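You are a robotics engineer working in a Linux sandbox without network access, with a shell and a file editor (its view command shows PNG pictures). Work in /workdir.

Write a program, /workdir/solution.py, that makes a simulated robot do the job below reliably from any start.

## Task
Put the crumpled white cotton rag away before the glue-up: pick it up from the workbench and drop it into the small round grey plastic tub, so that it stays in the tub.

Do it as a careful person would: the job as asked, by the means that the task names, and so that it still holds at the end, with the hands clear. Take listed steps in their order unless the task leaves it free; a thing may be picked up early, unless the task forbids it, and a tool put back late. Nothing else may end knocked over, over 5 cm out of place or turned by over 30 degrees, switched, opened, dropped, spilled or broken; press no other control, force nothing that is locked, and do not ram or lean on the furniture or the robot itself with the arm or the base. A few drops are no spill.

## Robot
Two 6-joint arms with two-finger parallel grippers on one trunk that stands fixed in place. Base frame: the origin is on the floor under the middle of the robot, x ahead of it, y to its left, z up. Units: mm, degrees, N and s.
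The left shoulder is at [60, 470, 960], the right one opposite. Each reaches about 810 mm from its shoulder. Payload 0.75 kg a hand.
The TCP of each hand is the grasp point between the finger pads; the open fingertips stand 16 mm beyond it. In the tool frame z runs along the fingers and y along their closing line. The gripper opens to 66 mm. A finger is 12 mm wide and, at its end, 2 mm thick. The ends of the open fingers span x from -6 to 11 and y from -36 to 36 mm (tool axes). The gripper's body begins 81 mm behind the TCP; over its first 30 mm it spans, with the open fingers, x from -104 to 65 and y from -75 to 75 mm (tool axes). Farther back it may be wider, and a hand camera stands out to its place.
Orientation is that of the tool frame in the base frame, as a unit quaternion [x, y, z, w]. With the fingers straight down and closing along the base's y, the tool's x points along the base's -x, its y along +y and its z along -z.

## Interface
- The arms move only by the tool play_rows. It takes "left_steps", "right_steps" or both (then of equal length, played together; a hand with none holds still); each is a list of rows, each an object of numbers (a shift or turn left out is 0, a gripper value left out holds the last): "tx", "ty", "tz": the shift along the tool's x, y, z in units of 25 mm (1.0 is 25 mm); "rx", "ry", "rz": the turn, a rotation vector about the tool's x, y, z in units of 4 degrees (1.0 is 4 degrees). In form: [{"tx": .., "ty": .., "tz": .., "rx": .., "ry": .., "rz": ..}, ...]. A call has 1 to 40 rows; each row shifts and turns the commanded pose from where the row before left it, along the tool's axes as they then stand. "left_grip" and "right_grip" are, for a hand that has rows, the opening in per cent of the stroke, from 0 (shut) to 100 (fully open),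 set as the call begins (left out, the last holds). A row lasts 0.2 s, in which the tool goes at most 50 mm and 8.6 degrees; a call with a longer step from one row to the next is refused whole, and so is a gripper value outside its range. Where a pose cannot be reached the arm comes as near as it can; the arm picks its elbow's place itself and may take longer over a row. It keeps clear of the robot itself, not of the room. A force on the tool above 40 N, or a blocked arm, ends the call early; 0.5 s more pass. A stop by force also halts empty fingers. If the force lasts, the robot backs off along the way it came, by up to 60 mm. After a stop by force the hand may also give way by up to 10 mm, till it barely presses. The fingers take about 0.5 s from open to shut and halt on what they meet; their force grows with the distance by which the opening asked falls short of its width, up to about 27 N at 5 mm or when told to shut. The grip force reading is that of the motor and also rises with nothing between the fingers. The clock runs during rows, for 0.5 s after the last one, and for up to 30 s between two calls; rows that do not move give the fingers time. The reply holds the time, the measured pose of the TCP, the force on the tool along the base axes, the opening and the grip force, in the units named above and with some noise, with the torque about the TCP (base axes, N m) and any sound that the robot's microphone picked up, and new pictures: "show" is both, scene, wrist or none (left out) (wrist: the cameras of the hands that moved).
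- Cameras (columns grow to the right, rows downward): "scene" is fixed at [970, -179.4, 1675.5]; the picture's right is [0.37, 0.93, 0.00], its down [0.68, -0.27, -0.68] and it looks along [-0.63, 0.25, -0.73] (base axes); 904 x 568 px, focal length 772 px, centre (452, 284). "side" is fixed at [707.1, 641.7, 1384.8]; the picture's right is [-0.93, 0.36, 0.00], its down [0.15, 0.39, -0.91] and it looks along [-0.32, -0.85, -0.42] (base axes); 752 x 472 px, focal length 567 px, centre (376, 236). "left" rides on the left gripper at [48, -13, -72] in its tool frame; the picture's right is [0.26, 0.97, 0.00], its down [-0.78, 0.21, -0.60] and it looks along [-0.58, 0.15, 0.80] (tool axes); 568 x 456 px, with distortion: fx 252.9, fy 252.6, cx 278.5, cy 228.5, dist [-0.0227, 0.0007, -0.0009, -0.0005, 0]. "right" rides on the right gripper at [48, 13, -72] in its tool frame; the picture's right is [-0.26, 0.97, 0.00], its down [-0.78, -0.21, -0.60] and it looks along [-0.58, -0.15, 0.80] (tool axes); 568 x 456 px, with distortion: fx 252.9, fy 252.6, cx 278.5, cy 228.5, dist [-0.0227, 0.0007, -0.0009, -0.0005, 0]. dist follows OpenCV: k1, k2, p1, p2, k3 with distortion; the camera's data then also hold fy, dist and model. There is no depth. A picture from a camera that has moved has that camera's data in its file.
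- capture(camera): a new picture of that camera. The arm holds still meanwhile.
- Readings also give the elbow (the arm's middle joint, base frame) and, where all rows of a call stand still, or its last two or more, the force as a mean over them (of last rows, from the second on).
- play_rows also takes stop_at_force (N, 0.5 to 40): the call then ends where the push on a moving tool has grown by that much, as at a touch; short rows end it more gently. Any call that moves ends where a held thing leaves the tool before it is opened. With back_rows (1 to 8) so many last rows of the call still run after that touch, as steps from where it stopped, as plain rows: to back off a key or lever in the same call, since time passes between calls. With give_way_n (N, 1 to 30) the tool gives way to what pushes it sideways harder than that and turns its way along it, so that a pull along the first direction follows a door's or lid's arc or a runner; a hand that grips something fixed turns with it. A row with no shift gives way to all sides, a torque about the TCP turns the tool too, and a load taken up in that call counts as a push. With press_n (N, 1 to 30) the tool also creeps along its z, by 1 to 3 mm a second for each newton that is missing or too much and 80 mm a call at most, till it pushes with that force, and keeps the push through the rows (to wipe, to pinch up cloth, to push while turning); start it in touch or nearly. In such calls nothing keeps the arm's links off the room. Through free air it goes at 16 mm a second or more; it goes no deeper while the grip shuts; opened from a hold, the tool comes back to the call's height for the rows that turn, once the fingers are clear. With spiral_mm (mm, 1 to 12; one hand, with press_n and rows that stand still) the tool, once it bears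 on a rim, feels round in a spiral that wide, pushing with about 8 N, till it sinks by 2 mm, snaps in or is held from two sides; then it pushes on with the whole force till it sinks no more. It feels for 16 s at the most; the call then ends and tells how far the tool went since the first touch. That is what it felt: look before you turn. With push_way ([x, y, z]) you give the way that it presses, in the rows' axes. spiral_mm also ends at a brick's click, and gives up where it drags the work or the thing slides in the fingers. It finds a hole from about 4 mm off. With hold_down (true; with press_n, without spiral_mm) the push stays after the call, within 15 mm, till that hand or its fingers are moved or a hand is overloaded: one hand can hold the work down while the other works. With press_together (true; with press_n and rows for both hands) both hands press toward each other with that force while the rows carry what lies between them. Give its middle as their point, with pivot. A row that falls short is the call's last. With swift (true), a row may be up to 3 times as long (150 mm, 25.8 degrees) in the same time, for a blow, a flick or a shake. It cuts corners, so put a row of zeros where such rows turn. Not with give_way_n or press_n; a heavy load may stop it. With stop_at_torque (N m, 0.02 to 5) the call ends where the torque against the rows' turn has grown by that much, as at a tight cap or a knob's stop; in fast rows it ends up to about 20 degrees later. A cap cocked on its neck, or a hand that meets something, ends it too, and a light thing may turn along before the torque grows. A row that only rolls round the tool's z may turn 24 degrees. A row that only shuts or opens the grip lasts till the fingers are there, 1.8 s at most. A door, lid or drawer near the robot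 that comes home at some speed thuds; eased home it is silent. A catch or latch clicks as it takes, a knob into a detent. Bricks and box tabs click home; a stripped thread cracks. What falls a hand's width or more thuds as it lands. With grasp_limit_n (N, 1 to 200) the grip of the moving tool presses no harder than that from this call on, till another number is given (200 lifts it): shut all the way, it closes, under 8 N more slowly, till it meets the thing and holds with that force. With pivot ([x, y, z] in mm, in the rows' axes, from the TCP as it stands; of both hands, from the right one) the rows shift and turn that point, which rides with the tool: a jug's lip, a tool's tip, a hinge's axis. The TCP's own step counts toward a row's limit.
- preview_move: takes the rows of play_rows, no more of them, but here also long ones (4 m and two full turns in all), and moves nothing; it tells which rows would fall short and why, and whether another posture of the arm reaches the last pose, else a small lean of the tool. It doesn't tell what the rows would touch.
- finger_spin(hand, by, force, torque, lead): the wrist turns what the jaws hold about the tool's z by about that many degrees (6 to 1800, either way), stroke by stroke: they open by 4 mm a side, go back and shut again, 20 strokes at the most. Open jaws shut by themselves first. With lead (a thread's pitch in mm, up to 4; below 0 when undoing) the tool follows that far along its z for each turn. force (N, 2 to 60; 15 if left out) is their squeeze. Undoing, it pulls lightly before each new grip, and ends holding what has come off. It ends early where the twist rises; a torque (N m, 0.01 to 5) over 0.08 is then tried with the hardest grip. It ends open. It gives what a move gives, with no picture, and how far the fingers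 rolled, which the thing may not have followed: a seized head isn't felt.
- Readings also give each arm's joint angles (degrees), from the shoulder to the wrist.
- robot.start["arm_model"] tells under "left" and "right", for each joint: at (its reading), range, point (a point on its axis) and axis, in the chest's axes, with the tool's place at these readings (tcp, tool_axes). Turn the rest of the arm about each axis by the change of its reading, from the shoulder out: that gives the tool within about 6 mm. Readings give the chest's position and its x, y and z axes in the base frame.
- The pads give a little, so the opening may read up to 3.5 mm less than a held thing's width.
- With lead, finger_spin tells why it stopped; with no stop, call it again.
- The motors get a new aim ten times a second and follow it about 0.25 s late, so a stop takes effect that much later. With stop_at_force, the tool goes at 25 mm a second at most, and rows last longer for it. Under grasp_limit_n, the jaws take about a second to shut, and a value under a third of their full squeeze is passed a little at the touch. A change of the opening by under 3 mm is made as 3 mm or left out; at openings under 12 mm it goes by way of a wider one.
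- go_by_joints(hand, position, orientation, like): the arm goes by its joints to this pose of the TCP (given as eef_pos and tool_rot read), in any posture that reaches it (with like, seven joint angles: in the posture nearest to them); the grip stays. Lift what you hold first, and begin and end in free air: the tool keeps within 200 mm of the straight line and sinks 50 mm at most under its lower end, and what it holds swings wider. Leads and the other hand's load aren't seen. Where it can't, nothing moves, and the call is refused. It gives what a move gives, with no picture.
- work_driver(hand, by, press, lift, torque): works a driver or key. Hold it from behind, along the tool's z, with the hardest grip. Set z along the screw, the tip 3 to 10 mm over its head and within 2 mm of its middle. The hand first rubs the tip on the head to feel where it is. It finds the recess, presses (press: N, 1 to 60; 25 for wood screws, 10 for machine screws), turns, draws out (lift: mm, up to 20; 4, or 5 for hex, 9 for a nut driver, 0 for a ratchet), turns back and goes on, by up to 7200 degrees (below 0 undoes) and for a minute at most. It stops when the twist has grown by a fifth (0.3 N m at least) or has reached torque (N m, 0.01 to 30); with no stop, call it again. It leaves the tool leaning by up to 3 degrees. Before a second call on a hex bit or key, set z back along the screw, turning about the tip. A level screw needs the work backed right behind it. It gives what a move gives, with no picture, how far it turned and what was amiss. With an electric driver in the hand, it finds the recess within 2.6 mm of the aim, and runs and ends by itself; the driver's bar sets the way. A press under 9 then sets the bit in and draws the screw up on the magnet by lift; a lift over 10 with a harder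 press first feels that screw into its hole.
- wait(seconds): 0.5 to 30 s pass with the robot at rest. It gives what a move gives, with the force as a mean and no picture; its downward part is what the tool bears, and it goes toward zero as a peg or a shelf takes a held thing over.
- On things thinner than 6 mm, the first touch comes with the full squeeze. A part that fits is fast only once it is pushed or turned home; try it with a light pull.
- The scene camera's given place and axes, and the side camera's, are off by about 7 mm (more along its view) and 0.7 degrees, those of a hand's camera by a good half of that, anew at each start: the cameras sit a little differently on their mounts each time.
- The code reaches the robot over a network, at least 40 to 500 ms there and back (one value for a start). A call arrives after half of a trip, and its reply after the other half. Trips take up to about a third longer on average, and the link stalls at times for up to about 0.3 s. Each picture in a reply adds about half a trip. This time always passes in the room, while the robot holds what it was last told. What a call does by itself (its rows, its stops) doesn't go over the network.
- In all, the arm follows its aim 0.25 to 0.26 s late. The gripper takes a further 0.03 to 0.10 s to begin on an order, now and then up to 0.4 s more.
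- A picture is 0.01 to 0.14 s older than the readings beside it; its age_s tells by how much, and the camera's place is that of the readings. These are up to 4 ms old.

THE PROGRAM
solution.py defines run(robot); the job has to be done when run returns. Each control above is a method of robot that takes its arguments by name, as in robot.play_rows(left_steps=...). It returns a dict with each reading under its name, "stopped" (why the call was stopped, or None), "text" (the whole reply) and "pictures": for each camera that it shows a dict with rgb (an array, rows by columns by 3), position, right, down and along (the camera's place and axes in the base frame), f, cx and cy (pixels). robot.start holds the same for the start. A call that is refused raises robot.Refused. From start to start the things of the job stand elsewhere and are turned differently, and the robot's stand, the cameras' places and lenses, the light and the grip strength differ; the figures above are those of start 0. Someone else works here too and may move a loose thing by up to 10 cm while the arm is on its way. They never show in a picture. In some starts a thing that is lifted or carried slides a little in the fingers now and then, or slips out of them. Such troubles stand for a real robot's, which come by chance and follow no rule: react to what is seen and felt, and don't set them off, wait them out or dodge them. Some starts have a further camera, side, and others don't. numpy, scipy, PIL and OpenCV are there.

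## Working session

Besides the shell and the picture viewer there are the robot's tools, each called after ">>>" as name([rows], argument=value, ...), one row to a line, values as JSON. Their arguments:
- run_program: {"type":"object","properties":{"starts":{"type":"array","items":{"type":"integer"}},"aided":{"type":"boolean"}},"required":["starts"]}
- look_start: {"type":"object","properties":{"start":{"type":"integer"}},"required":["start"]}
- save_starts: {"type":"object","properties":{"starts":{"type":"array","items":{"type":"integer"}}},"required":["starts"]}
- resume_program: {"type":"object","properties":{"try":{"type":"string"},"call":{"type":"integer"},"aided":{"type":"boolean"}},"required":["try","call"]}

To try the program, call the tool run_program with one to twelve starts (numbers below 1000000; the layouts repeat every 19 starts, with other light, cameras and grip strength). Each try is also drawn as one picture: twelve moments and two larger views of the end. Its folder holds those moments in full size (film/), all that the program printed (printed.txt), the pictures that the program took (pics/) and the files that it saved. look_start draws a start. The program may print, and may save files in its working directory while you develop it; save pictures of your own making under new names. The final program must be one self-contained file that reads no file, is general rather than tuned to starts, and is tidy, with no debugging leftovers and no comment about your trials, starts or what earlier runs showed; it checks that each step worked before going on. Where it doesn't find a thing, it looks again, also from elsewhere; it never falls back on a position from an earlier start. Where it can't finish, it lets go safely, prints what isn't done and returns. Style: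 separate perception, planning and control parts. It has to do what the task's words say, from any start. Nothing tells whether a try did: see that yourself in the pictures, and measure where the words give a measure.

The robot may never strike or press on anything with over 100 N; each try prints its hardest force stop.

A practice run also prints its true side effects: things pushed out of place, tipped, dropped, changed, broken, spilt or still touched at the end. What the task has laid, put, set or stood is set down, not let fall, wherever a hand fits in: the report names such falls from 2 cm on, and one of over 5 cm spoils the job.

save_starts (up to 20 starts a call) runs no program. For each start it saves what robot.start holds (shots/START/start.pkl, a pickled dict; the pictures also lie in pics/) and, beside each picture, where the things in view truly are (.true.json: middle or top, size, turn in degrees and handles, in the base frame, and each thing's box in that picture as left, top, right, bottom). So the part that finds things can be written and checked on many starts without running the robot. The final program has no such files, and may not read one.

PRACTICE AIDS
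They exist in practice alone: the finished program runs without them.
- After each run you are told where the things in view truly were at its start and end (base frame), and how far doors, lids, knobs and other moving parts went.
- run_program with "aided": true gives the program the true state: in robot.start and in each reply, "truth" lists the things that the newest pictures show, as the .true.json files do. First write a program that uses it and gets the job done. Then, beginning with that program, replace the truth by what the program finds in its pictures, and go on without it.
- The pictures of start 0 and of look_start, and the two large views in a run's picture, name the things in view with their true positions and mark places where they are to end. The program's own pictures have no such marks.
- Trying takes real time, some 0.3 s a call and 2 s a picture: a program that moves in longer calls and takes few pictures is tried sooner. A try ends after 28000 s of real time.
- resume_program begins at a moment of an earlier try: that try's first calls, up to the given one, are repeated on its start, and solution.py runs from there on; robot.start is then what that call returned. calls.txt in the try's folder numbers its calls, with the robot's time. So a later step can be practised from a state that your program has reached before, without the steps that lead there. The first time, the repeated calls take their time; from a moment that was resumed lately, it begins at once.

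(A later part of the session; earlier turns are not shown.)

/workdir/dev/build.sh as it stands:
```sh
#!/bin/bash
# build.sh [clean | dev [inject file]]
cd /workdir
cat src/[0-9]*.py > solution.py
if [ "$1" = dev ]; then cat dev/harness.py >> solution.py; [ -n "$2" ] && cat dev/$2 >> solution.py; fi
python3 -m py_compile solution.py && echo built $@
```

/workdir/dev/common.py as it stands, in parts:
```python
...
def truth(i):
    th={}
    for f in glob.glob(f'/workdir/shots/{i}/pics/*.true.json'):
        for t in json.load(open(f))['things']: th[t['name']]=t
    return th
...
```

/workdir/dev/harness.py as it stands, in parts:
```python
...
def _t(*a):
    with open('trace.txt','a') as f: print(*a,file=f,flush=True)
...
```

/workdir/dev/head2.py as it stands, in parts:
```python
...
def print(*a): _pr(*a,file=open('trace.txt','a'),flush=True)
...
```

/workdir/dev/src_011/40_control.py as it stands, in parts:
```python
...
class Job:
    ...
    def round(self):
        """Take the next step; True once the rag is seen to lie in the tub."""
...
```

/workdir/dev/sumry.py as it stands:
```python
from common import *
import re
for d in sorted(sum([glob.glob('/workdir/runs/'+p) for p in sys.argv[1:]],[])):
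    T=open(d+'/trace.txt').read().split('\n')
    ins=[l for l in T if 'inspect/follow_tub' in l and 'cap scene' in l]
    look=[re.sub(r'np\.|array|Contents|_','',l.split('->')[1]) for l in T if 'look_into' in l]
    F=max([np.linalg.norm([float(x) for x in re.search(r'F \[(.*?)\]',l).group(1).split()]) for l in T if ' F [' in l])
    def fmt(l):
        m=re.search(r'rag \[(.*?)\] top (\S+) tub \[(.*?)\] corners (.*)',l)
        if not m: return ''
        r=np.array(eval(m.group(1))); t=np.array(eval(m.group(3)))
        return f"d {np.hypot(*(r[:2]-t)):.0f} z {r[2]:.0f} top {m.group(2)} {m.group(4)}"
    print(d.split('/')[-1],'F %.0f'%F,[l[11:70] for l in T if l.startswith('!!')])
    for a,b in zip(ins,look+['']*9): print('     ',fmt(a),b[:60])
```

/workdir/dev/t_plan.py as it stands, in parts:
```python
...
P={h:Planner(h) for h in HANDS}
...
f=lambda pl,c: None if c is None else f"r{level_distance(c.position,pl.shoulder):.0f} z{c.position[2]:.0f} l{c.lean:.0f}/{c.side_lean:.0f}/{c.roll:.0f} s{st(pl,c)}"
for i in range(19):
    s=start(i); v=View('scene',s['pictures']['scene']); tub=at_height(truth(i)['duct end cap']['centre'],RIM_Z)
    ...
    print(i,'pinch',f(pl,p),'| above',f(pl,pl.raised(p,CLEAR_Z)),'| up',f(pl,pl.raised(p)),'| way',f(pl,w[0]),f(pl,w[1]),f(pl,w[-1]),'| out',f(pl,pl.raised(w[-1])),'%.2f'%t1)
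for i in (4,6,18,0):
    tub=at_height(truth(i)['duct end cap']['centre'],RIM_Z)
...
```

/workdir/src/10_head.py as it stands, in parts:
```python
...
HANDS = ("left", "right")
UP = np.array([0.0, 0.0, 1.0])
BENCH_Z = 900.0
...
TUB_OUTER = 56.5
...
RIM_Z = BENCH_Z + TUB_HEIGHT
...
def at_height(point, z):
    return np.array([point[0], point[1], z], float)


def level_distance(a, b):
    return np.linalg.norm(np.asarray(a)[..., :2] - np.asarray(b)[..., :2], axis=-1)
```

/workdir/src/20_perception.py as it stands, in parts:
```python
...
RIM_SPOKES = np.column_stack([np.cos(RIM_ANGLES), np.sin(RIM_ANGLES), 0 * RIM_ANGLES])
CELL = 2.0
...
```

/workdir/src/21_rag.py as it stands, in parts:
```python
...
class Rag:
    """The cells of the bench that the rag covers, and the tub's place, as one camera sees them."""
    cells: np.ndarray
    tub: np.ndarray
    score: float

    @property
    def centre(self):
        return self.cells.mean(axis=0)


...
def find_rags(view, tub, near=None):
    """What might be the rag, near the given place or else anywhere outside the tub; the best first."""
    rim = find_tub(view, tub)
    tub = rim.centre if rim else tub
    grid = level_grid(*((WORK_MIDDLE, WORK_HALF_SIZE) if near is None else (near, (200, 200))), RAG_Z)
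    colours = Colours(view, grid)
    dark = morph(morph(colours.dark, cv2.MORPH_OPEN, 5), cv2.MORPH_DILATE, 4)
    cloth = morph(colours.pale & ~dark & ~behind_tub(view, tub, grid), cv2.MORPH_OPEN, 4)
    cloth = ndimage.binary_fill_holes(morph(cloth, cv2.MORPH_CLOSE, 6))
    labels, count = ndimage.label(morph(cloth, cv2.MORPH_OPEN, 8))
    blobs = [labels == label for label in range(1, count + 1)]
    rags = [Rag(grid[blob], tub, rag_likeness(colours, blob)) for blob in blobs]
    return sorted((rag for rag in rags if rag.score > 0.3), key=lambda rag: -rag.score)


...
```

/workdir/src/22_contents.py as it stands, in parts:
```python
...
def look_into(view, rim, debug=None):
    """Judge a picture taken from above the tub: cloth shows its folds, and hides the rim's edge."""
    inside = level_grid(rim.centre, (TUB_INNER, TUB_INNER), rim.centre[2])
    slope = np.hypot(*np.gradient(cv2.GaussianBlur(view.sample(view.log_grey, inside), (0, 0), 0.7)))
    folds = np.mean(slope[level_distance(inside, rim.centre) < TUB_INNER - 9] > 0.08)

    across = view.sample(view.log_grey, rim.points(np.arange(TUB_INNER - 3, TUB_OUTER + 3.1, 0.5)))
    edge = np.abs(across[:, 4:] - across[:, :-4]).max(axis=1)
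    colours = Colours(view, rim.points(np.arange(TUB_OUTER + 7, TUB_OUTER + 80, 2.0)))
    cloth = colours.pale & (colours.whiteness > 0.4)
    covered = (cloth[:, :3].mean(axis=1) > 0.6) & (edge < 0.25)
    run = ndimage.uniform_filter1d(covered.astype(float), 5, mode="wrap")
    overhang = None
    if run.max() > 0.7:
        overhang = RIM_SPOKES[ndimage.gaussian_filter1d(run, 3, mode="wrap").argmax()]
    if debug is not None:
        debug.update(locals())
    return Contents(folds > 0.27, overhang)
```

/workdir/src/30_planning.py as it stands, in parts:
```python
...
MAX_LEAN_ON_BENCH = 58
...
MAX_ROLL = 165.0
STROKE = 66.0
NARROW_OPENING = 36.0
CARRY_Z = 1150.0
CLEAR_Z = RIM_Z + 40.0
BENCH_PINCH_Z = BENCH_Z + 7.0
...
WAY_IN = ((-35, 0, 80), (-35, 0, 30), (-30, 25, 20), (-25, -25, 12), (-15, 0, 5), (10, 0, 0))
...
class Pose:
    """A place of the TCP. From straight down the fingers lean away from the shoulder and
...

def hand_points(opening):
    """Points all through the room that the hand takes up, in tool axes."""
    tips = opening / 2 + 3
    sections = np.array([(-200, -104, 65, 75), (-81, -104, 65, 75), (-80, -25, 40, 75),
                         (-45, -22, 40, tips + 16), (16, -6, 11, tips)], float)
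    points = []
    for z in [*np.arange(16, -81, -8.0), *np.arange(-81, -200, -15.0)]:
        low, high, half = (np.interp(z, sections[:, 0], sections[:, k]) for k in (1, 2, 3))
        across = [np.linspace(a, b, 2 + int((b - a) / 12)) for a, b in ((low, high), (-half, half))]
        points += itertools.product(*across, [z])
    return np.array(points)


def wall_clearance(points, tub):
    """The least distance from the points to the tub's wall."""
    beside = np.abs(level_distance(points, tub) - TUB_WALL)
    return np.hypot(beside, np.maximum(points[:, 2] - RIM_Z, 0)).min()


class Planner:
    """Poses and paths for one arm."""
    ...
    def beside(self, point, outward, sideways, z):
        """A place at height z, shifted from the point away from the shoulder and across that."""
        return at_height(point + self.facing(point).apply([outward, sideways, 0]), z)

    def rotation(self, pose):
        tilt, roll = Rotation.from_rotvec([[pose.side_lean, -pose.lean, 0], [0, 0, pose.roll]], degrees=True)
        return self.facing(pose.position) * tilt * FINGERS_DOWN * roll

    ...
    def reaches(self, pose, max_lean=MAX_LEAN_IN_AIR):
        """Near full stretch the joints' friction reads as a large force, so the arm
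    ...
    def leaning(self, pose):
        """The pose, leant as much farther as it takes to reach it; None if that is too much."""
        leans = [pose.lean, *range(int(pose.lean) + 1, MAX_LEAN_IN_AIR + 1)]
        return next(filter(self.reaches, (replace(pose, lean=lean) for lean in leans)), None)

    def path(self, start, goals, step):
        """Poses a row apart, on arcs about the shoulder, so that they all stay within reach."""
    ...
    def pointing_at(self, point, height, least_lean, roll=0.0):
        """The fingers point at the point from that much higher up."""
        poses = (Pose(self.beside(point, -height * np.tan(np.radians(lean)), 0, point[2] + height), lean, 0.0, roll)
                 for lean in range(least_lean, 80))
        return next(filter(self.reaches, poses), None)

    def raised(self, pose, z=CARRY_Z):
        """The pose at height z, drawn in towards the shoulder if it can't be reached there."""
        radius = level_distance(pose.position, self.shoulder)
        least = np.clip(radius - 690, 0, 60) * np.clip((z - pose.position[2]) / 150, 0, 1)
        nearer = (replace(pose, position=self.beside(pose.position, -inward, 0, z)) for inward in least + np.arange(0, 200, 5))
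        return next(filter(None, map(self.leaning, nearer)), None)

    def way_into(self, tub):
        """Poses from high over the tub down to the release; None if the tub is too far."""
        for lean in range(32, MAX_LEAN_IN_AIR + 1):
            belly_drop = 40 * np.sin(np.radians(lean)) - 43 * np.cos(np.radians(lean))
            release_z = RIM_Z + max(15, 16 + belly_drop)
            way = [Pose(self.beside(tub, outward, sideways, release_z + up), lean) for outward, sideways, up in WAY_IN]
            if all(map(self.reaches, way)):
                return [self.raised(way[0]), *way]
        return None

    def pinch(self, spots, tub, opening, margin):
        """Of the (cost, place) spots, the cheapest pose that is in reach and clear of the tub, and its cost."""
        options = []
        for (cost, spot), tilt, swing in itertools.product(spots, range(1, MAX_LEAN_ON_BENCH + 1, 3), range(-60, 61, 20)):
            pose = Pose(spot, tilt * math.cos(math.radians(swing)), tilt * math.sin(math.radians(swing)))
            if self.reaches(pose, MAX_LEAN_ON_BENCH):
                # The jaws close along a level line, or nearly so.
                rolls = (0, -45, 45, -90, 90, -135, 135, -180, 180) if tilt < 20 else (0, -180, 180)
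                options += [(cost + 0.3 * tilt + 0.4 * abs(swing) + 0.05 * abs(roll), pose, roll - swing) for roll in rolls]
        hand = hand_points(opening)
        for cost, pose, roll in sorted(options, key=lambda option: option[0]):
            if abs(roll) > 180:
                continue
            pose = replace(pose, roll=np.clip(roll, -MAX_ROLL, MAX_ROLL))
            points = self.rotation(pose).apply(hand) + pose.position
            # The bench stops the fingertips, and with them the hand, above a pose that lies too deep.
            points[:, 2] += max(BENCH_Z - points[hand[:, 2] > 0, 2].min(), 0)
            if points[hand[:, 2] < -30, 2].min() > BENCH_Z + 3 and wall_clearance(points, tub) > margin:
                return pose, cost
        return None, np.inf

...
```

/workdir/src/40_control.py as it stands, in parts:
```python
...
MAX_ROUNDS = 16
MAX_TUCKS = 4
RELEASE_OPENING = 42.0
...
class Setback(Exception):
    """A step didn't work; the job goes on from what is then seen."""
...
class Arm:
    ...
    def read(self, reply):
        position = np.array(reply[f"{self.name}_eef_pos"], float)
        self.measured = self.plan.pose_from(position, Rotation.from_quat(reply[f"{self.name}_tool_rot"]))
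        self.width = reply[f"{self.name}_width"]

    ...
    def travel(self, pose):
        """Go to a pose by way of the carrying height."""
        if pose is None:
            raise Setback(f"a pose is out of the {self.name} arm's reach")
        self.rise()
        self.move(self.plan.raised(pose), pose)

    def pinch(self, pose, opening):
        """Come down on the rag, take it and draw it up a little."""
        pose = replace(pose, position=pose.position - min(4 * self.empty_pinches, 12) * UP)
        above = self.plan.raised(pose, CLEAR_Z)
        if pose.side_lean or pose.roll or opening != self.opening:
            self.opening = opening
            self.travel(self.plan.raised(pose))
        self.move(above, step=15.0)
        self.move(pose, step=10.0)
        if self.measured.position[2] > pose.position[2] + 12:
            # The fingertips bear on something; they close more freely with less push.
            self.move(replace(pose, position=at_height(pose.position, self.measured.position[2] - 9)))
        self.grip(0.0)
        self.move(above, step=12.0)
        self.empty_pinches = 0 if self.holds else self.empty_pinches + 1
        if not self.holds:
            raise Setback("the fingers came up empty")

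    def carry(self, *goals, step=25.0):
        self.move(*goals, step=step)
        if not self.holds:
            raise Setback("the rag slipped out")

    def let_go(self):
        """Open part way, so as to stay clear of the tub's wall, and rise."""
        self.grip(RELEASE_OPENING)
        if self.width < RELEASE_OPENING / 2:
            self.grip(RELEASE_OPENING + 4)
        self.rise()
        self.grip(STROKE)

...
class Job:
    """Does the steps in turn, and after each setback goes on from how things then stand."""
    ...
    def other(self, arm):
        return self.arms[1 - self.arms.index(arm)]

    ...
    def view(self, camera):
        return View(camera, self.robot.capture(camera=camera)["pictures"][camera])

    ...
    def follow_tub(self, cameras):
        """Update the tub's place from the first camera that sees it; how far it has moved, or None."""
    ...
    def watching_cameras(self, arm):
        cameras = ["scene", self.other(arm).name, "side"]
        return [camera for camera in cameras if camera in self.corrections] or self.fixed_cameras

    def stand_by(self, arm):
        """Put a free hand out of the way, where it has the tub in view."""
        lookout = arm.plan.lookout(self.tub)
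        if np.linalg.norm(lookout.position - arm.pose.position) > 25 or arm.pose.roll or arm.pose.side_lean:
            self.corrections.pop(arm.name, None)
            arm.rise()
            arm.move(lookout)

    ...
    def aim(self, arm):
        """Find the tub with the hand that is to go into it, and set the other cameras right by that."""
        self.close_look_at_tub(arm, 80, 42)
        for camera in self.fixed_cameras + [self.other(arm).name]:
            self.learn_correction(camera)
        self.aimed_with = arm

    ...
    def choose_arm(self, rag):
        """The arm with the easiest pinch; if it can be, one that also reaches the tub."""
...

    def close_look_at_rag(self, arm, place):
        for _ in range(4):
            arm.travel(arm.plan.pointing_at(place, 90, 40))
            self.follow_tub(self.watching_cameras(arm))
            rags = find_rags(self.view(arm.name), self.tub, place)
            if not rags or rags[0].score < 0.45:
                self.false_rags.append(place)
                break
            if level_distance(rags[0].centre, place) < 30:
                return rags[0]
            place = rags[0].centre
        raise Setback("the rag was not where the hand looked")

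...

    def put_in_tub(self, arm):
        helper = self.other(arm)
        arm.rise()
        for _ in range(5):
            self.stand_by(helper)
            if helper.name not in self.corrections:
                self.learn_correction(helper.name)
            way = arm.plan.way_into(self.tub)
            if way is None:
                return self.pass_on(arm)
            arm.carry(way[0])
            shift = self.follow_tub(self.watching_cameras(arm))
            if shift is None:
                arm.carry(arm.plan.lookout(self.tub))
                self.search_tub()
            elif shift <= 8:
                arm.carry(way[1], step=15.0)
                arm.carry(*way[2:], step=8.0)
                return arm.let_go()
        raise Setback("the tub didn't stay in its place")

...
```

View /workdir/dev/a.png

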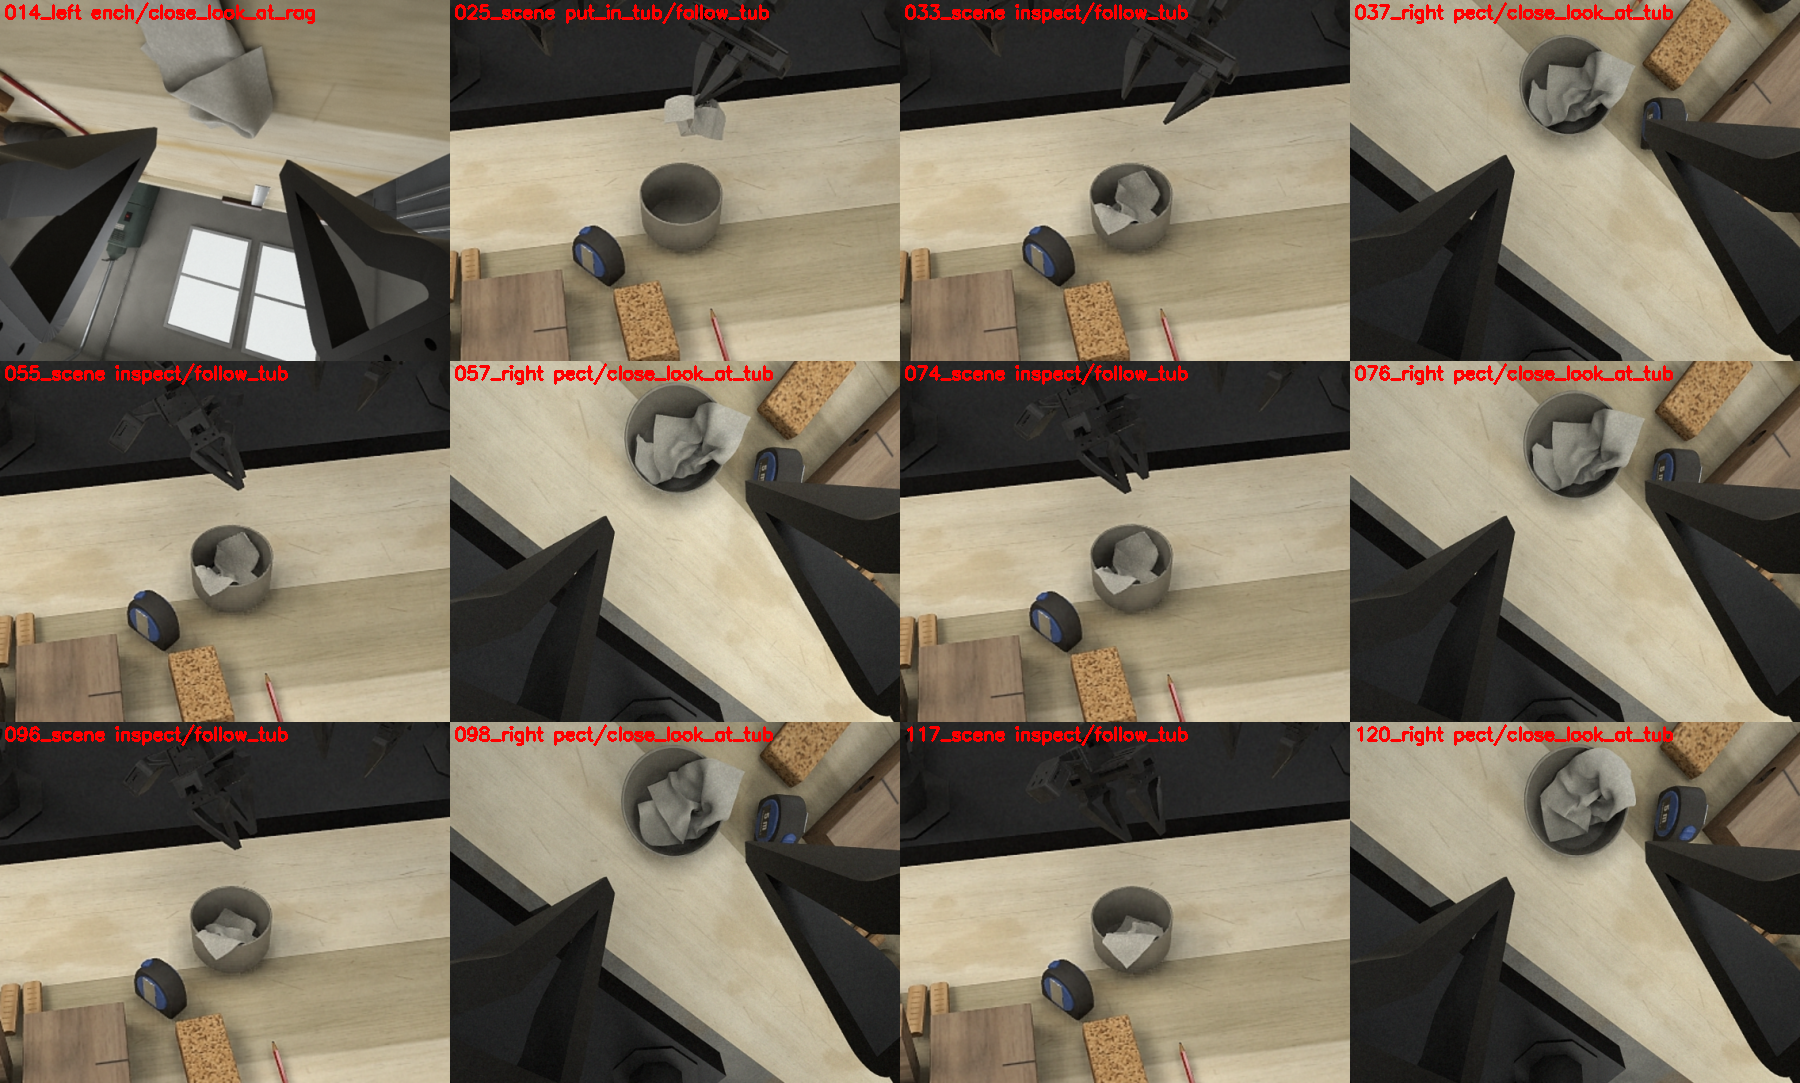

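```bash
cd /workdir; python3 - <<'E'
p='src/30_planning.py'; s=open(p).read()
a=s.index("    def pinch(self, spots")
s=s[:a]+'''    def clears(self, pinch, tub, margin):
        """Does the open hand keep clear of the bench and the tub, on its way down to the pinch?"""
        points = self.rotation(pinch).apply(HAND) + pinch.position
        # The bench stops the fingertips, and with them the hand, above a pose that lies too deep.
        points[:, 2] += max(BENCH_Z - points[HAND[:, 2] > 0, 2].min(), 0)
        if points[HAND[:, 2] < -30, 2].min() < BENCH_Z + 3 or wall_clearance(points, tub) < margin:
            return False
        above = self.raised(pinch, CLEAR_Z)
        return above is not None and all(wall_clearance(self.rotation(pose).apply(HAND) + pose.position, tub) >= margin
                                         for pose in self.path(pinch, [above], 25))

    def pinch(self, spots, jaw_cost, tub, margin):
        """The cheapest pinch at one of the (cost, place) spots that is in reach and clear, and its cost.
        jaw_cost rates the line along which the fingers close."""
        options = []
        for tilt, swing in itertools.product(range(1, MAX_LEAN_ON_BENCH + 1, 3), range(-60, 61, 15)):
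            lean, side_lean = tilt * math.cos(math.radians(swing)), tilt * math.sin(math.radians(swing))
            poses = [(cost, Pose(place, lean, side_lean)) for cost, place in spots]
            poses = [(cost, pose) for cost, pose in poses if self.reaches(pose, MAX_LEAN_ON_BENCH)]
            if poses:
                x, y, _ = self.rotation(poses[0][1]).as_matrix().T
                for roll in np.arange(-MAX_ROLL, MAX_ROLL + 1, 15):
                    jaws = y * math.cos(math.radians(roll)) - x * math.sin(math.radians(roll))
                    effort = 0.3 * tilt + 0.4 * abs(swing) + 0.1 * abs(roll) + jaw_cost(jaws)
                    options += [(cost + effort, pose, roll) for cost, pose in poses if effort < np.inf]
        for cost, pose, roll in sorted(options, key=lambda option: option[0]):
            if self.clears(replace(pose, roll=roll), tub, margin):
                return replace(pose, roll=roll), cost
        return None, np.inf

    def pinch_on_bench(self, rag):
        """A pinch as near to the middle of the rag as may be, with both fingertips on the bench."""
        middle = self.beside(rag.centre, 2, 0, BENCH_PINCH_Z)
        places = [middle + (dx, dy, 0) for dx in range(-60, 61, 15) for dy in range(-60, 61, 15)]
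        spots = [(level_distance(place, middle), place) for place in places
                 if np.sum(level_distance(rag.cells, place) < 12) * CELL ** 2 > 160]
        return self.pinch(spots, lambda jaws: 0 if abs(jaws[2]) < 0.15 else np.inf, rag.tub, 12)

    def pinch_on_rim(self, tub, overhang):
        """A pinch of the cloth just outside the rim. The fingers close along the rim, so as not to take the wall."""
        def jaw_cost(jaws):
            across, slope = abs(jaws @ overhang), abs(jaws[2])
            return 60 * across + 40 * slope if across < 0.3 and slope < 0.4 else np.inf

        spots = [(2 * gap + 2 * height, at_height(tub + (TUB_OUTER + gap) * overhang, RIM_Z + height))
                 for gap in (5, 10, 15, 20) for height in (-6, 0, 6, 12, 18)]
        return self.pinch(spots, jaw_cost, tub, 1.5)

    def tuck(self, pinch, tub, overhang):
        """Poses that draw a pinched flap in over the rim, and lower it into the tub."""
        places = at_height(tub, CLEAR_Z + 10), at_height(tub - 15 * overhang, self.release_z(pinch.lean) + 5)
        return [self.leaning(replace(pinch, position=place)) for place in places]
'''
s=s.replace('''            belly_drop = 40 * np.sin(np.radians(lean)) - 43 * np.cos(np.radians(lean))
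            release_z = RIM_Z + max(15, 16 + belly_drop)
            way = [Pose(self.beside(tub, outward, sideways, release_z + up), lean) for outward, sideways, up in WAY_IN]''','''            way = [Pose(self.beside(tub, outward, sideways, release_z(lean) + up), lean) for outward, sideways, up in WAY_IN]''')
s=s.replace("self.release_z(","release_z(")
s=s.replace('''def hand_points(opening):
    """Points all through the room that the hand takes up, in tool axes."""
    tips = opening / 2 + 3
    sections = np.array([(-200, -104, 65, 75), (-81, -104, 65, 75), (-80, -25, 40, 75),
                         (-45, -22, 40, tips + 16), (16, -6, 11, tips)], float)''','''def hand_points():
    """Points all through the room that the open hand takes up, in tool axes."""
    # Along the hand: z, the least and the most x, and half the width in y.
    sections = np.array([(-200, -104, 65, 75), (-81, -104, 65, 75), (-80, -25, 40, 75),
                         (-45, -22, 40, 52), (16, -6, 11, 36)], float)''')
s=s.replace('''def wall_clearance(''','''HAND = hand_points()


def release_z(lean):
    """The lowest height of the TCP at which the fingers' undersides stay above the rim."""
    return RIM_Z + max(15, 16 + 40 * np.sin(np.radians(lean)) - 43 * np.cos(np.radians(lean)))


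def wall_clearance(''')
s=s.replace("NARROW_OPENING = 36.0\n","")
open(p,'w').write(s)

p='src/21_rag.py'; s=open(p).read()
s=s.replace('''    cells: np.ndarray
    tub: np.ndarray
''','''    camera: str
    cells: np.ndarray
    tub: np.ndarray
''').replace("Rag(grid[blob]","Rag(view.name, grid[blob]").replace("rag.score > 0.3)","rag.score > 0.25)")
open(p,'w').write(s)

p='src/40_control.py'; s=open(p).read()
a=s.index("    def close_look_at_rag"); b=s.index("    def put_in_tub")
s=s[:a]+'''    def close_look_at_rag(self, arm, sighting):
        """The rag as the hand's camera sees it from near by; a weak sighting needs a clear close look."""
        place = sighting.centre + self.corrections.get(sighting.camera, 0)
        for height in (90, 120, 90, 160):
            arm.travel(arm.plan.pointing_at(place, height, 40))
            self.follow_tub(self.watching_cameras(arm))
            rags = [rag for rag in find_rags(self.view(arm.name), self.tub, place)
                    if level_distance(rag.centre, place) < 130 and rag.score + sighting.score > 1.05]
            if rags:
                rag = max(rags, key=lambda rag: rag.score - level_distance(rag.centre, place) / 250)
                if level_distance(rag.centre, place) < 35:
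                    return rag
                place = rag.centre
        self.false_rags.append(sighting.centre)
        raise Setback("the rag was not where the hand looked")

    def pick_from_bench(self, sighting):
        arm = self.choose_arm(sighting)
        if self.aimed_with is not arm and arm.plan.way_into(self.tub):
            self.aim(arm)
        self.stand_by(self.other(arm))
        pose, _ = arm.plan.pinch_on_bench(self.close_look_at_rag(arm, sighting))
        if pose is None:
            raise Setback("the fingers can't get at the rag")
        self.picked_at = pose.position
        arm.pinch(replace(pose, position=pose.position - min(4 * arm.empty_pinches, 12) * UP))

    def pick_from_rim(self):
        """Take a rag that lies over the rim; if most of it is inside, just tuck the rest in."""
        overhang = self.contents.overhang
        self.tucks += 1
        arm = min(self.arms, key=lambda arm: arm.plan.pinch_on_rim(self.tub, overhang)[1])
        self.aim(arm)
        pose, _ = arm.plan.pinch_on_rim(self.tub, overhang)
        if pose is None:
            raise Setback("the fingers can't get at the rag")
        arm.travel(arm.plan.raised(pose))
        arm.pinch(replace(pose, position=pose.position - 6 * arm.empty_pinches * UP))
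        if self.contents.filled:
            arm.carry(*arm.plan.tuck(pose, self.tub, overhang), step=10.0)
            arm.let_go()

'''+s[b:]
s=s.replace('''    def pinch(self, pose, opening):''','''    def pinch(self, pose):''')
s=s.replace('''        pose = replace(pose, position=pose.position - min(4 * self.empty_pinches, 12) * UP)
''','').replace('''        if pose.side_lean or pose.roll or opening != self.opening:
            self.opening = opening
''','''        if pose.side_lean or pose.roll:
''').replace("MAX_TUCKS = 4","MAX_TUCKS = 3")
open(p,'w').write(s)
p='src/22_contents.py'; s=open(p).read()
s=s.replace("TUB_OUTER + 7,","TUB_OUTER + 6,")
open(p,'w').write(s)
s=open('dev/t_plan.py').read()
a=s.index("for i in (4,6,18,0)")
s=s[:a]+'''for i in (4,6,18,17):
    tub=at_height(truth(i)['duct end cap']['centre'],RIM_Z)
    for a in range(0,72,9):
        t0=time.time(); o=[(P[h].pinch_on_rim(tub,RIM_SPOKES[a]),h) for h in HANDS]
        print(i,a*5,[(h[0],f(P[h],p),None if p is None else round(level_distance(p.position,tub)),round(min(c,999))) for (p,c),h in o],'%.2f'%(time.time()-t0))
'''
s=s.replace("for i in range(19):","for i in (0,1,6,11):")
open('dev/t_plan.py','w').write(s)
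E
cd dev; python3 t_plan.py
```

```text
0 pinch r719 z907 l49/0/0 s573 | above r700 z1005 l50/0/0 s574 | up r690 z1150 l63/0/0 s584 | way r686 z1150 l62/0/0 s583 r686 z1072 l58/0/0 s560 r731 z992 l58/0/0 s578 | out r690 z1150 l63/0/0 s584 0.03
1 pinch r741 z907 l55/0/0 s580 | above r708 z1005 l55/0/0 s567 | up r690 z1150 l63/0/0 s584 | way r629 z1150 l50/0/0 s572 r629 z1060 l40/0/0 s561 r674 z980 l40/0/0 s572 | out r674 z1150 l60/0/0 s578 0.04
6 pinch r745 z907 l55/0/0 s584 | above r709 z1005 l55/0/0 s568 | up r690 z1150 l63/0/0 s584 | way r701 z1150 l66/0/0 s585 r711 z1080 l66/0/0 s565 r756 z1000 l66/0/0 s586 | out r696 z1150 l66/0/0 s581 0.03
11 pinch r675 z907 l34/0/0 s575 | above r675 z1005 l43/0/0 s572 | up r675 z1150 l60/0/0 s580 | way r609 z1150 l45/0/0 s573 r609 z1060 l34/0/0 s564 r654 z980 l34/0/0 s573 | out r654 z1150 l56/0/0 s574 0.06
4 0 [('l', None, None, 999), ('r', 'r544 z959 l4/0/-135 s566', 72, 43)] 0.12
4 45 [('l', None, None, 999), ('r', 'r564 z965 l10/0/0 s567', 76, 46)] 0.16
4 90 [('l', 'r656 z959 l33/-9/30 s572', 72, 50), ('r', 'r538 z959 l1/0/135 s571', 72, 34)] 0.11
4 135 [('l', 'r647 z959 l30/8/-15 s574', 72, 36), ('r', 'r489 z959 l1/0/90 s525', 72, 32)] 0.09
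4 180 [('l', 'r680 z959 l40/23/-60 s577', 76, 87), ('r', 'r437 z959 l1/0/45 s477', 72, 25)] 0.08
4 225 [('l', None, None, 999), ('r', 'r427 z959 l13/0/-15 s428', 62, 17)] 0.06
4 270 [('l', None, None, 999), ('r', 'r444 z959 l1/0/-60 s483', 72, 31)] 0.07
4 315 [('l', None, None, 999), ('r', 'r497 z959 l1/0/-105 s533', 72, 34)] 0.07
6 0 [('l', None, None, 999), ('r', 'r713 z983 l50/-29/30 s587', 62, 84)] 0.04
6 45 [('l', None, None, 999), ('r', 'r724 z983 l52/0/0 s585', 61, 68)] 0.04
6 90 [('l', 'r694 z959 l45/-26/45 s576', 76, 77), ('r', 'r706 z977 l47/13/135 s581', 66, 105)] 0.05
6 135 [('l', 'r675 z959 l40/0/0 s567', 72, 31), ('r', None, None, 999)] 0.04
6 180 [('l', 'r695 z959 l45/26/-60 s577', 76, 78), ('r', 'r612 z959 l21/6/45 s571', 66, 40)] 0.06
6 225 [('l', None, None, 999), ('r', 'r592 z959 l16/0/0 s570', 72, 31)] 0.05
6 270 [('l', None, None, 999), ('r', 'r625 z959 l25/0/-60 s569', 66, 37)] 0.03
6 315 [('l', None, None, 999), ('r', None, None, 999)] 0.02
18 0 [('l', 'r659 z965 l34/0/135 s573', 72, 71), ('r', 'r705 z983 l48/-27/30 s586', 62, 94)] 0.11
18 45 [('l', 'r611 z959 l22/0/90 s567', 72, 54), ('r', 'r726 z983 l55/0/0 s578', 61, 67)] 0.06
18 90 [('l', 'r558 z959 l7/0/45 s569', 72, 33), ('r', 'r713 z983 l50/29/-30 s586', 62, 86)] 0.08
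18 135 [('l', 'r540 z959 l1/0/0 s572', 66, 9), ('r', None, None, 999)] 0.06
18 180 [('l', 'r559 z959 l7/0/-45 s570', 72, 34), ('r', 'r624 z959 l25/0/60 s569', 66, 39)] 0.07
18 225 [('l', 'r611 z959 l22/0/-90 s567', 72, 54), ('r', 'r593 z959 l16/0/0 s571', 72, 29)] 0.07
18 270 [('l', 'r659 z965 l34/0/-135 s574', 72, 71), ('r', 'r615 z959 l21/-6/-45 s573', 66, 39)] 0.11
18 315 [('l', 'r668 z977 l49/0/0 s538', 61, 49), ('r', None, None, 999)] 0.06
17 0 [('l', None, None, 999), ('r', 'r669 z977 l40/-23/45 s571', 62, 76)] 0.09
17 45 [('l', None, None, 999), ('r', 'r691 z971 l49/0/0 s559', 72, 62)] 0.07
17 90 [('l', 'r674 z959 l39/-10/45 s572', 72, 60), ('r', 'r661 z977 l37/37/-45 s578', 62, 74)] 0.08
17 135 [('l', 'r655 z959 l34/0/0 s568', 72, 33), ('r', 'r617 z959 l22/0/90 s573', 72, 49)] 0.05
17 180 [('l', 'r678 z959 l40/23/-60 s575', 76, 76), ('r', 'r570 z959 l10/0/45 s570', 66, 22)] 0.07
17 225 [('l', None, None, 999), ('r', 'r549 z959 l4/0/0 s571', 72, 26)] 0.07
17 270 [('l', None, None, 999), ('r', 'r580 z959 l18/5/-60 s551', 66, 38)] 0.05
17 315 [('l', None, None, 999), ('r', 'r632 z959 l27/-15/-105 s571', 77, 82)] 0.04
```

```bash
cd /workdir; sed -i 's/across < 0.3 and slope < 0.4 else/across < 0.3 and slope < 0.65 else/' src/30_planning.py
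cat > dev/inj_offset.py <<'E'
def _inject(robot,rng):
    put=Job.put_in_tub; way=Planner.way_into; n=[0]
    a=np.radians(rng.choice([0,0,180,90,-90,45,-45])); m=rng.uniform(24,40)
    _t('INJECT offset',round(np.degrees(a)),round(m))
    def w(self,tub):
        r=way(self,tub)
        if r is None: return r
        r=[self.leaning(replace(p,position=self.beside(p.position,m*np.cos(a),m*np.sin(a),p.position[2]+12*(i>1)))) or p for i,p in enumerate(r)]
        return r
    def p(self,arm):
        n[0]+=1
        if n[0]==1: Planner.way_into=w
        try: return put(self,arm)
        finally: Planner.way_into=way
    Job.put_in_tub=p
E
python3 - <<'E'
p='/workdir/dev/sumry.py'; s=open(p).read()
s=s.replace("'F %.0f'%F,","'F %.0f'%F,[l for l in T if l.startswith('INJ')],").replace('''return f"d {''','''return f"tub {t.astype(int)} d {''')
open(p,'w').write(s)
E
dev/build.sh dev inj_offset.py
```

```text
built dev inj_offset.py
```

>>> run_program(starts=[124,133,134,135,136,137,138,142], aided=true)

```text
start 124: the program ran to its end; ended at 65 s after 31 calls; force stops 0; side effects: none; picture: runs/014_start124/film.png
truly, at the start (base frame, mm): cotton rag middle [734.0, 167.0, 910.0], its own corners [[817.0, 148.0, 901.0], [710.0, 106.0, 901.0], [675.0, 113.0, 903.0], [701.0, 203.0, 901.0]], 44% lying open; duct end cap middle [531.0, -47.0, 933.0], turned 157.0 degrees; glue brush middle [650.0, -570.0, 993.0], turned 179.0 degrees; beech tenon middle [638.0, -456.0, 906.0], turned -46.0 degrees; beech tenon middle [638.0, -496.0, 906.0], turned 12.0 degrees; beech tenon middle [638.0, -423.0, 906.0], turned 93.0 degrees; beech tenon middle [638.0, -529.0, 906.0], turned -27.0 degrees; brush tin middle [650.0, -590.0, 945.0], turned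 -180.0 degrees
truly, at the end (base frame, mm): cotton rag middle [545.0, -33.0, 929.0], its own corners [[542.0, -17.0, 905.0], [499.0, -39.0, 905.0], [487.0, -41.0, 909.0], [543.0, -2.0, 931.0]], 23% lying open; duct end cap middle [531.0, -47.0, 933.0], turned 157.0 degrees; glue brush middle [650.0, -570.0, 993.0], turned 179.0 degrees; beech tenon middle [638.0, -456.0, 906.0], turned -46.0 degrees; beech tenon middle [638.0, -496.0, 906.0], turned 12.0 degrees; beech tenon middle [638.0, -423.0, 906.0], turned 93.0 degrees; beech tenon middle [638.0, -529.0, 906.0], turned -27.0 degrees; brush tin middle [650.0, -590.0, 945.0], turned -180.0 degrees
The rag lies in the tub.

start 133: the program ran to its end; ended at 127 s after 53 calls; force stops 0; side effects: none; picture: runs/014_start133/film.png
truly, at the start (base frame, mm): cotton rag middle [684.0, 117.0, 910.0], its own corners [[767.0, 98.0, 901.0], [660.0, 55.0, 901.0], [625.0, 62.0, 903.0], [651.0, 153.0, 901.0]], 44% lying open; duct end cap middle [464.0, -127.0, 933.0], turned 42.0 degrees; tape measure middle [600.0, -300.0, 933.0], turned -140.0 degrees
truly, at the end (base frame, mm): cotton rag middle [457.0, -112.0, 930.0], its own corners [[495.0, -139.0, 905.0], [420.0, -97.0, 945.0], [464.0, -107.0, 932.0], [428.0, -96.0, 907.0]], 26% lying open; duct end cap middle [464.0, -127.0, 933.0], turned 42.0 degrees; tape measure middle [600.0, -300.0, 933.0], turned -140.0 degrees
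The rag lies in the tub.

start 134: the program ran to its end; ended at 63 s after 31 calls; force stops 0; side effects: none; picture: runs/014_start134/film.png
truly, at the start (base frame, mm): cotton rag middle [734.0, 167.0, 910.0], its own corners [[817.0, 148.0, 901.0], [710.0, 105.0, 901.0], [675.0, 112.0, 903.0], [701.0, 203.0, 901.0]], 44% lying open; duct end cap middle [513.0, -15.0, 933.0], turned -80.0 degrees
truly, at the end (base frame, mm): cotton rag middle [516.0, -3.0, 923.0], its own corners [[551.0, -44.0, 905.0], [496.0, -41.0, 925.0], [483.0, -34.0, 914.0], [495.0, -2.0, 905.0]], 23% lying open; duct end cap middle [513.0, -15.0, 933.0], turned -80.0 degrees
The rag lies in the tub.

start 135: the program ran to its end; ended at 115 s after 54 calls; force stops 0; side effects: none; picture: runs/014_start135/film.png
truly, at the start (base frame, mm): cotton rag middle [684.0, 117.0, 910.0], its own corners [[767.0, 98.0, 901.0], [660.0, 55.0, 901.0], [625.0, 62.0, 903.0], [651.0, 153.0, 901.0]], 44% lying open; duct end cap middle [450.0, -104.0, 933.0], turned 178.0 degrees; tape measure middle [600.0, -300.0, 933.0], turned -140.0 degrees
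truly, at the end (base frame, mm): cotton rag middle [447.0, -104.0, 925.0], its own corners [[420.0, -59.0, 905.0], [423.0, -82.0, 936.0], [442.0, -75.0, 949.0], [465.0, -141.0, 905.0]], 25% lying open; duct end cap middle [446.0, -98.0, 933.0], turned 176.0 degrees; tape measure middle [600.0, -300.0, 933.0], turned -140.0 degrees
The rag lies in the tub.

start 136: the program ran to its end; ended at 73 s after 34 calls; force stops 0; side effects: none; picture: runs/014_start136/film.png
truly, at the start (base frame, mm): cotton rag middle [684.0, 117.0, 910.0], its own corners [[767.0, 98.0, 901.0], [660.0, 56.0, 901.0], [625.0, 63.0, 903.0], [651.0, 153.0, 901.0]], 44% lying open; duct end cap middle [515.0, -73.0, 933.0], turned 174.0 degrees; tape measure middle [600.0, -300.0, 933.0], turned -140.0 degrees
truly, at the end (base frame, mm): cotton rag middle [512.0, -71.0, 916.0], its own corners [[511.0, -109.0, 905.0], [476.0, -107.0, 913.0], [466.0, -92.0, 923.0], [500.0, -26.0, 910.0]], 31% lying open; duct end cap middle [515.0, -73.0, 933.0], turned 174.0 degrees; tape measure middle [600.0, -300.0, 933.0], turned -140.0 degrees
The rag lies in the tub.

start 137: the program ran to its end; ended at 63 s after 31 calls; force stops 0; side effects: none; picture: runs/014_start137/film.png
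truly, at the start (base frame, mm): cotton rag middle [684.0, 117.0, 910.0], its own corners [[767.0, 98.0, 901.0], [660.0, 55.0, 901.0], [625.0, 62.0, 903.0], [651.0, 153.0, 901.0]], 44% lying open; duct end cap middle [425.0, -146.0, 933.0], turned 175.0 degrees; tape measure middle [600.0, -300.0, 933.0], turned -140.0 degrees
truly, at the end (base frame, mm): cotton rag middle [436.0, -148.0, 930.0], its own corners [[453.0, -187.0, 910.0], [429.0, -176.0, 906.0], [420.0, -189.0, 907.0], [428.0, -99.0, 906.0]], 20% lying open; duct end cap middle [425.0, -146.0, 933.0], turned 175.0 degrees; tape measure middle [600.0, -300.0, 933.0], turned -140.0 degrees
The rag lies in the tub.

start 138: the program ran to its end; ended at 126 s after 58 calls; force stops 0; side effects: none; picture: runs/014_start138/film.png
truly, at the start (base frame, mm): cotton rag middle [734.0, 167.0, 910.0], its own corners [[817.0, 148.0, 901.0], [710.0, 106.0, 901.0], [675.0, 113.0, 903.0], [701.0, 203.0, 901.0]], 44% lying open; duct end cap middle [503.0, -101.0, 933.0], turned -118.0 degrees
truly, at the end (base frame, mm): cotton rag middle [488.0, -93.0, 922.0], its own corners [[440.0, -99.0, 943.0], [473.0, -121.0, 909.0], [448.0, -111.0, 932.0], [527.0, -48.0, 942.0]], 26% lying open; duct end cap middle [489.0, -83.0, 933.0], turned -123.0 degrees
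The rag lies in the tub.

start 142: the program ran to its end; ended at 65 s after 31 calls; force stops 0; side effects: none; picture: runs/014_start142/film.png
truly, at the start (base frame, mm): cotton rag middle [734.0, 167.0, 910.0], its own corners [[817.0, 148.0, 901.0], [710.0, 106.0, 901.0], [675.0, 113.0, 903.0], [701.0, 203.0, 901.0]], 44% lying open; duct end cap middle [508.0, -5.0, 933.0], turned 105.0 degrees
truly, at the end (base frame, mm): cotton rag middle [526.0, -15.0, 926.0], its own corners [[495.0, -48.0, 905.0], [514.0, -44.0, 909.0], [489.0, -26.0, 907.0], [544.0, 12.0, 910.0]], 20% lying open; duct end cap middle [509.0, -6.0, 933.0], turned 105.0 degrees
The rag lies in the tub.
```

```bash
cd /workdir/dev; python3 sumry.py '014*'; python3 t_in.py '014*' >/dev/null
```

```text
014_start124 F 31 ['INJECT offset 90 29'] []
      tub [531 -47] d 20 z 929 top 981.0 [(32, 905), (33, 905), (44, 909), (47, 931)]  (filled=True, overhang=None)
014_start133 F 27 ['INJECT offset -90 39'] []
      tub [ 464 -127] d 37 z 953 top 984.0 [(51, 911), (75, 945), (84, 936), (33, 931)]  (filled=False, overhang=([-0.57357644, -0.81915204,  0.    
      tub [ 464 -127] d 17 z 930 top 981.0 [(33, 905), (53, 945), (20, 932), (48, 907)]  (filled=True, overhang=None)
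014_start134 F 31 ['INJECT offset 0 30'] []
      tub [513 -15] d 12 z 923 top 959.0 [(48, 905), (31, 925), (36, 914), (22, 905)]  (filled=True, overhang=None)
014_start135 F 30 ['INJECT offset 0 39'] []
      tub [ 450 -104] d 59 z 941 top 982.0 [(97, 905), (45, 956), (25, 940), (82, 934)]  (filled=False, overhang=([ 0.17364818, -0.98480775,  0.    
      tub [446 -98] d 6 z 925 top 961.0 [(47, 905), (28, 936), (23, 949), (47, 905)]  (filled=True, overhang=None)
014_start136 F 29 ['INJECT offset 180 29'] []
      tub [515 -73] d 4 z 916 top 946.0 [(36, 905), (52, 913), (53, 923), (49, 910)]  (filled=True, overhang=None)
014_start137 F 26 ['INJECT offset 90 34'] []
      tub [ 425 -146] d 11 z 930 top 970.0 [(50, 910), (30, 906), (43, 907), (47, 906)]  (filled=True, overhang=None)
014_start138 F 30 ['INJECT offset 45 36'] []
      tub [ 503 -101] d 62 z 946 top 978.0 [(100, 901), (44, 931), (33, 912), (65, 954)]  (filled=False, overhang=([0.96592583, 0.25881905, 0.       
      tub [489 -83] d 10 z 922 top 944.0 [(52, 943), (41, 909), (50, 932), (52, 942)]  (filled=True, overhang=None)
014_start142 F 35 ['INJECT offset 0 32'] []
      tub [509  -6] d 19 z 926 top 963.0 [(44, 905), (38, 909), (28, 907), (39, 910)]  (filled=True, overhang=None)
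```

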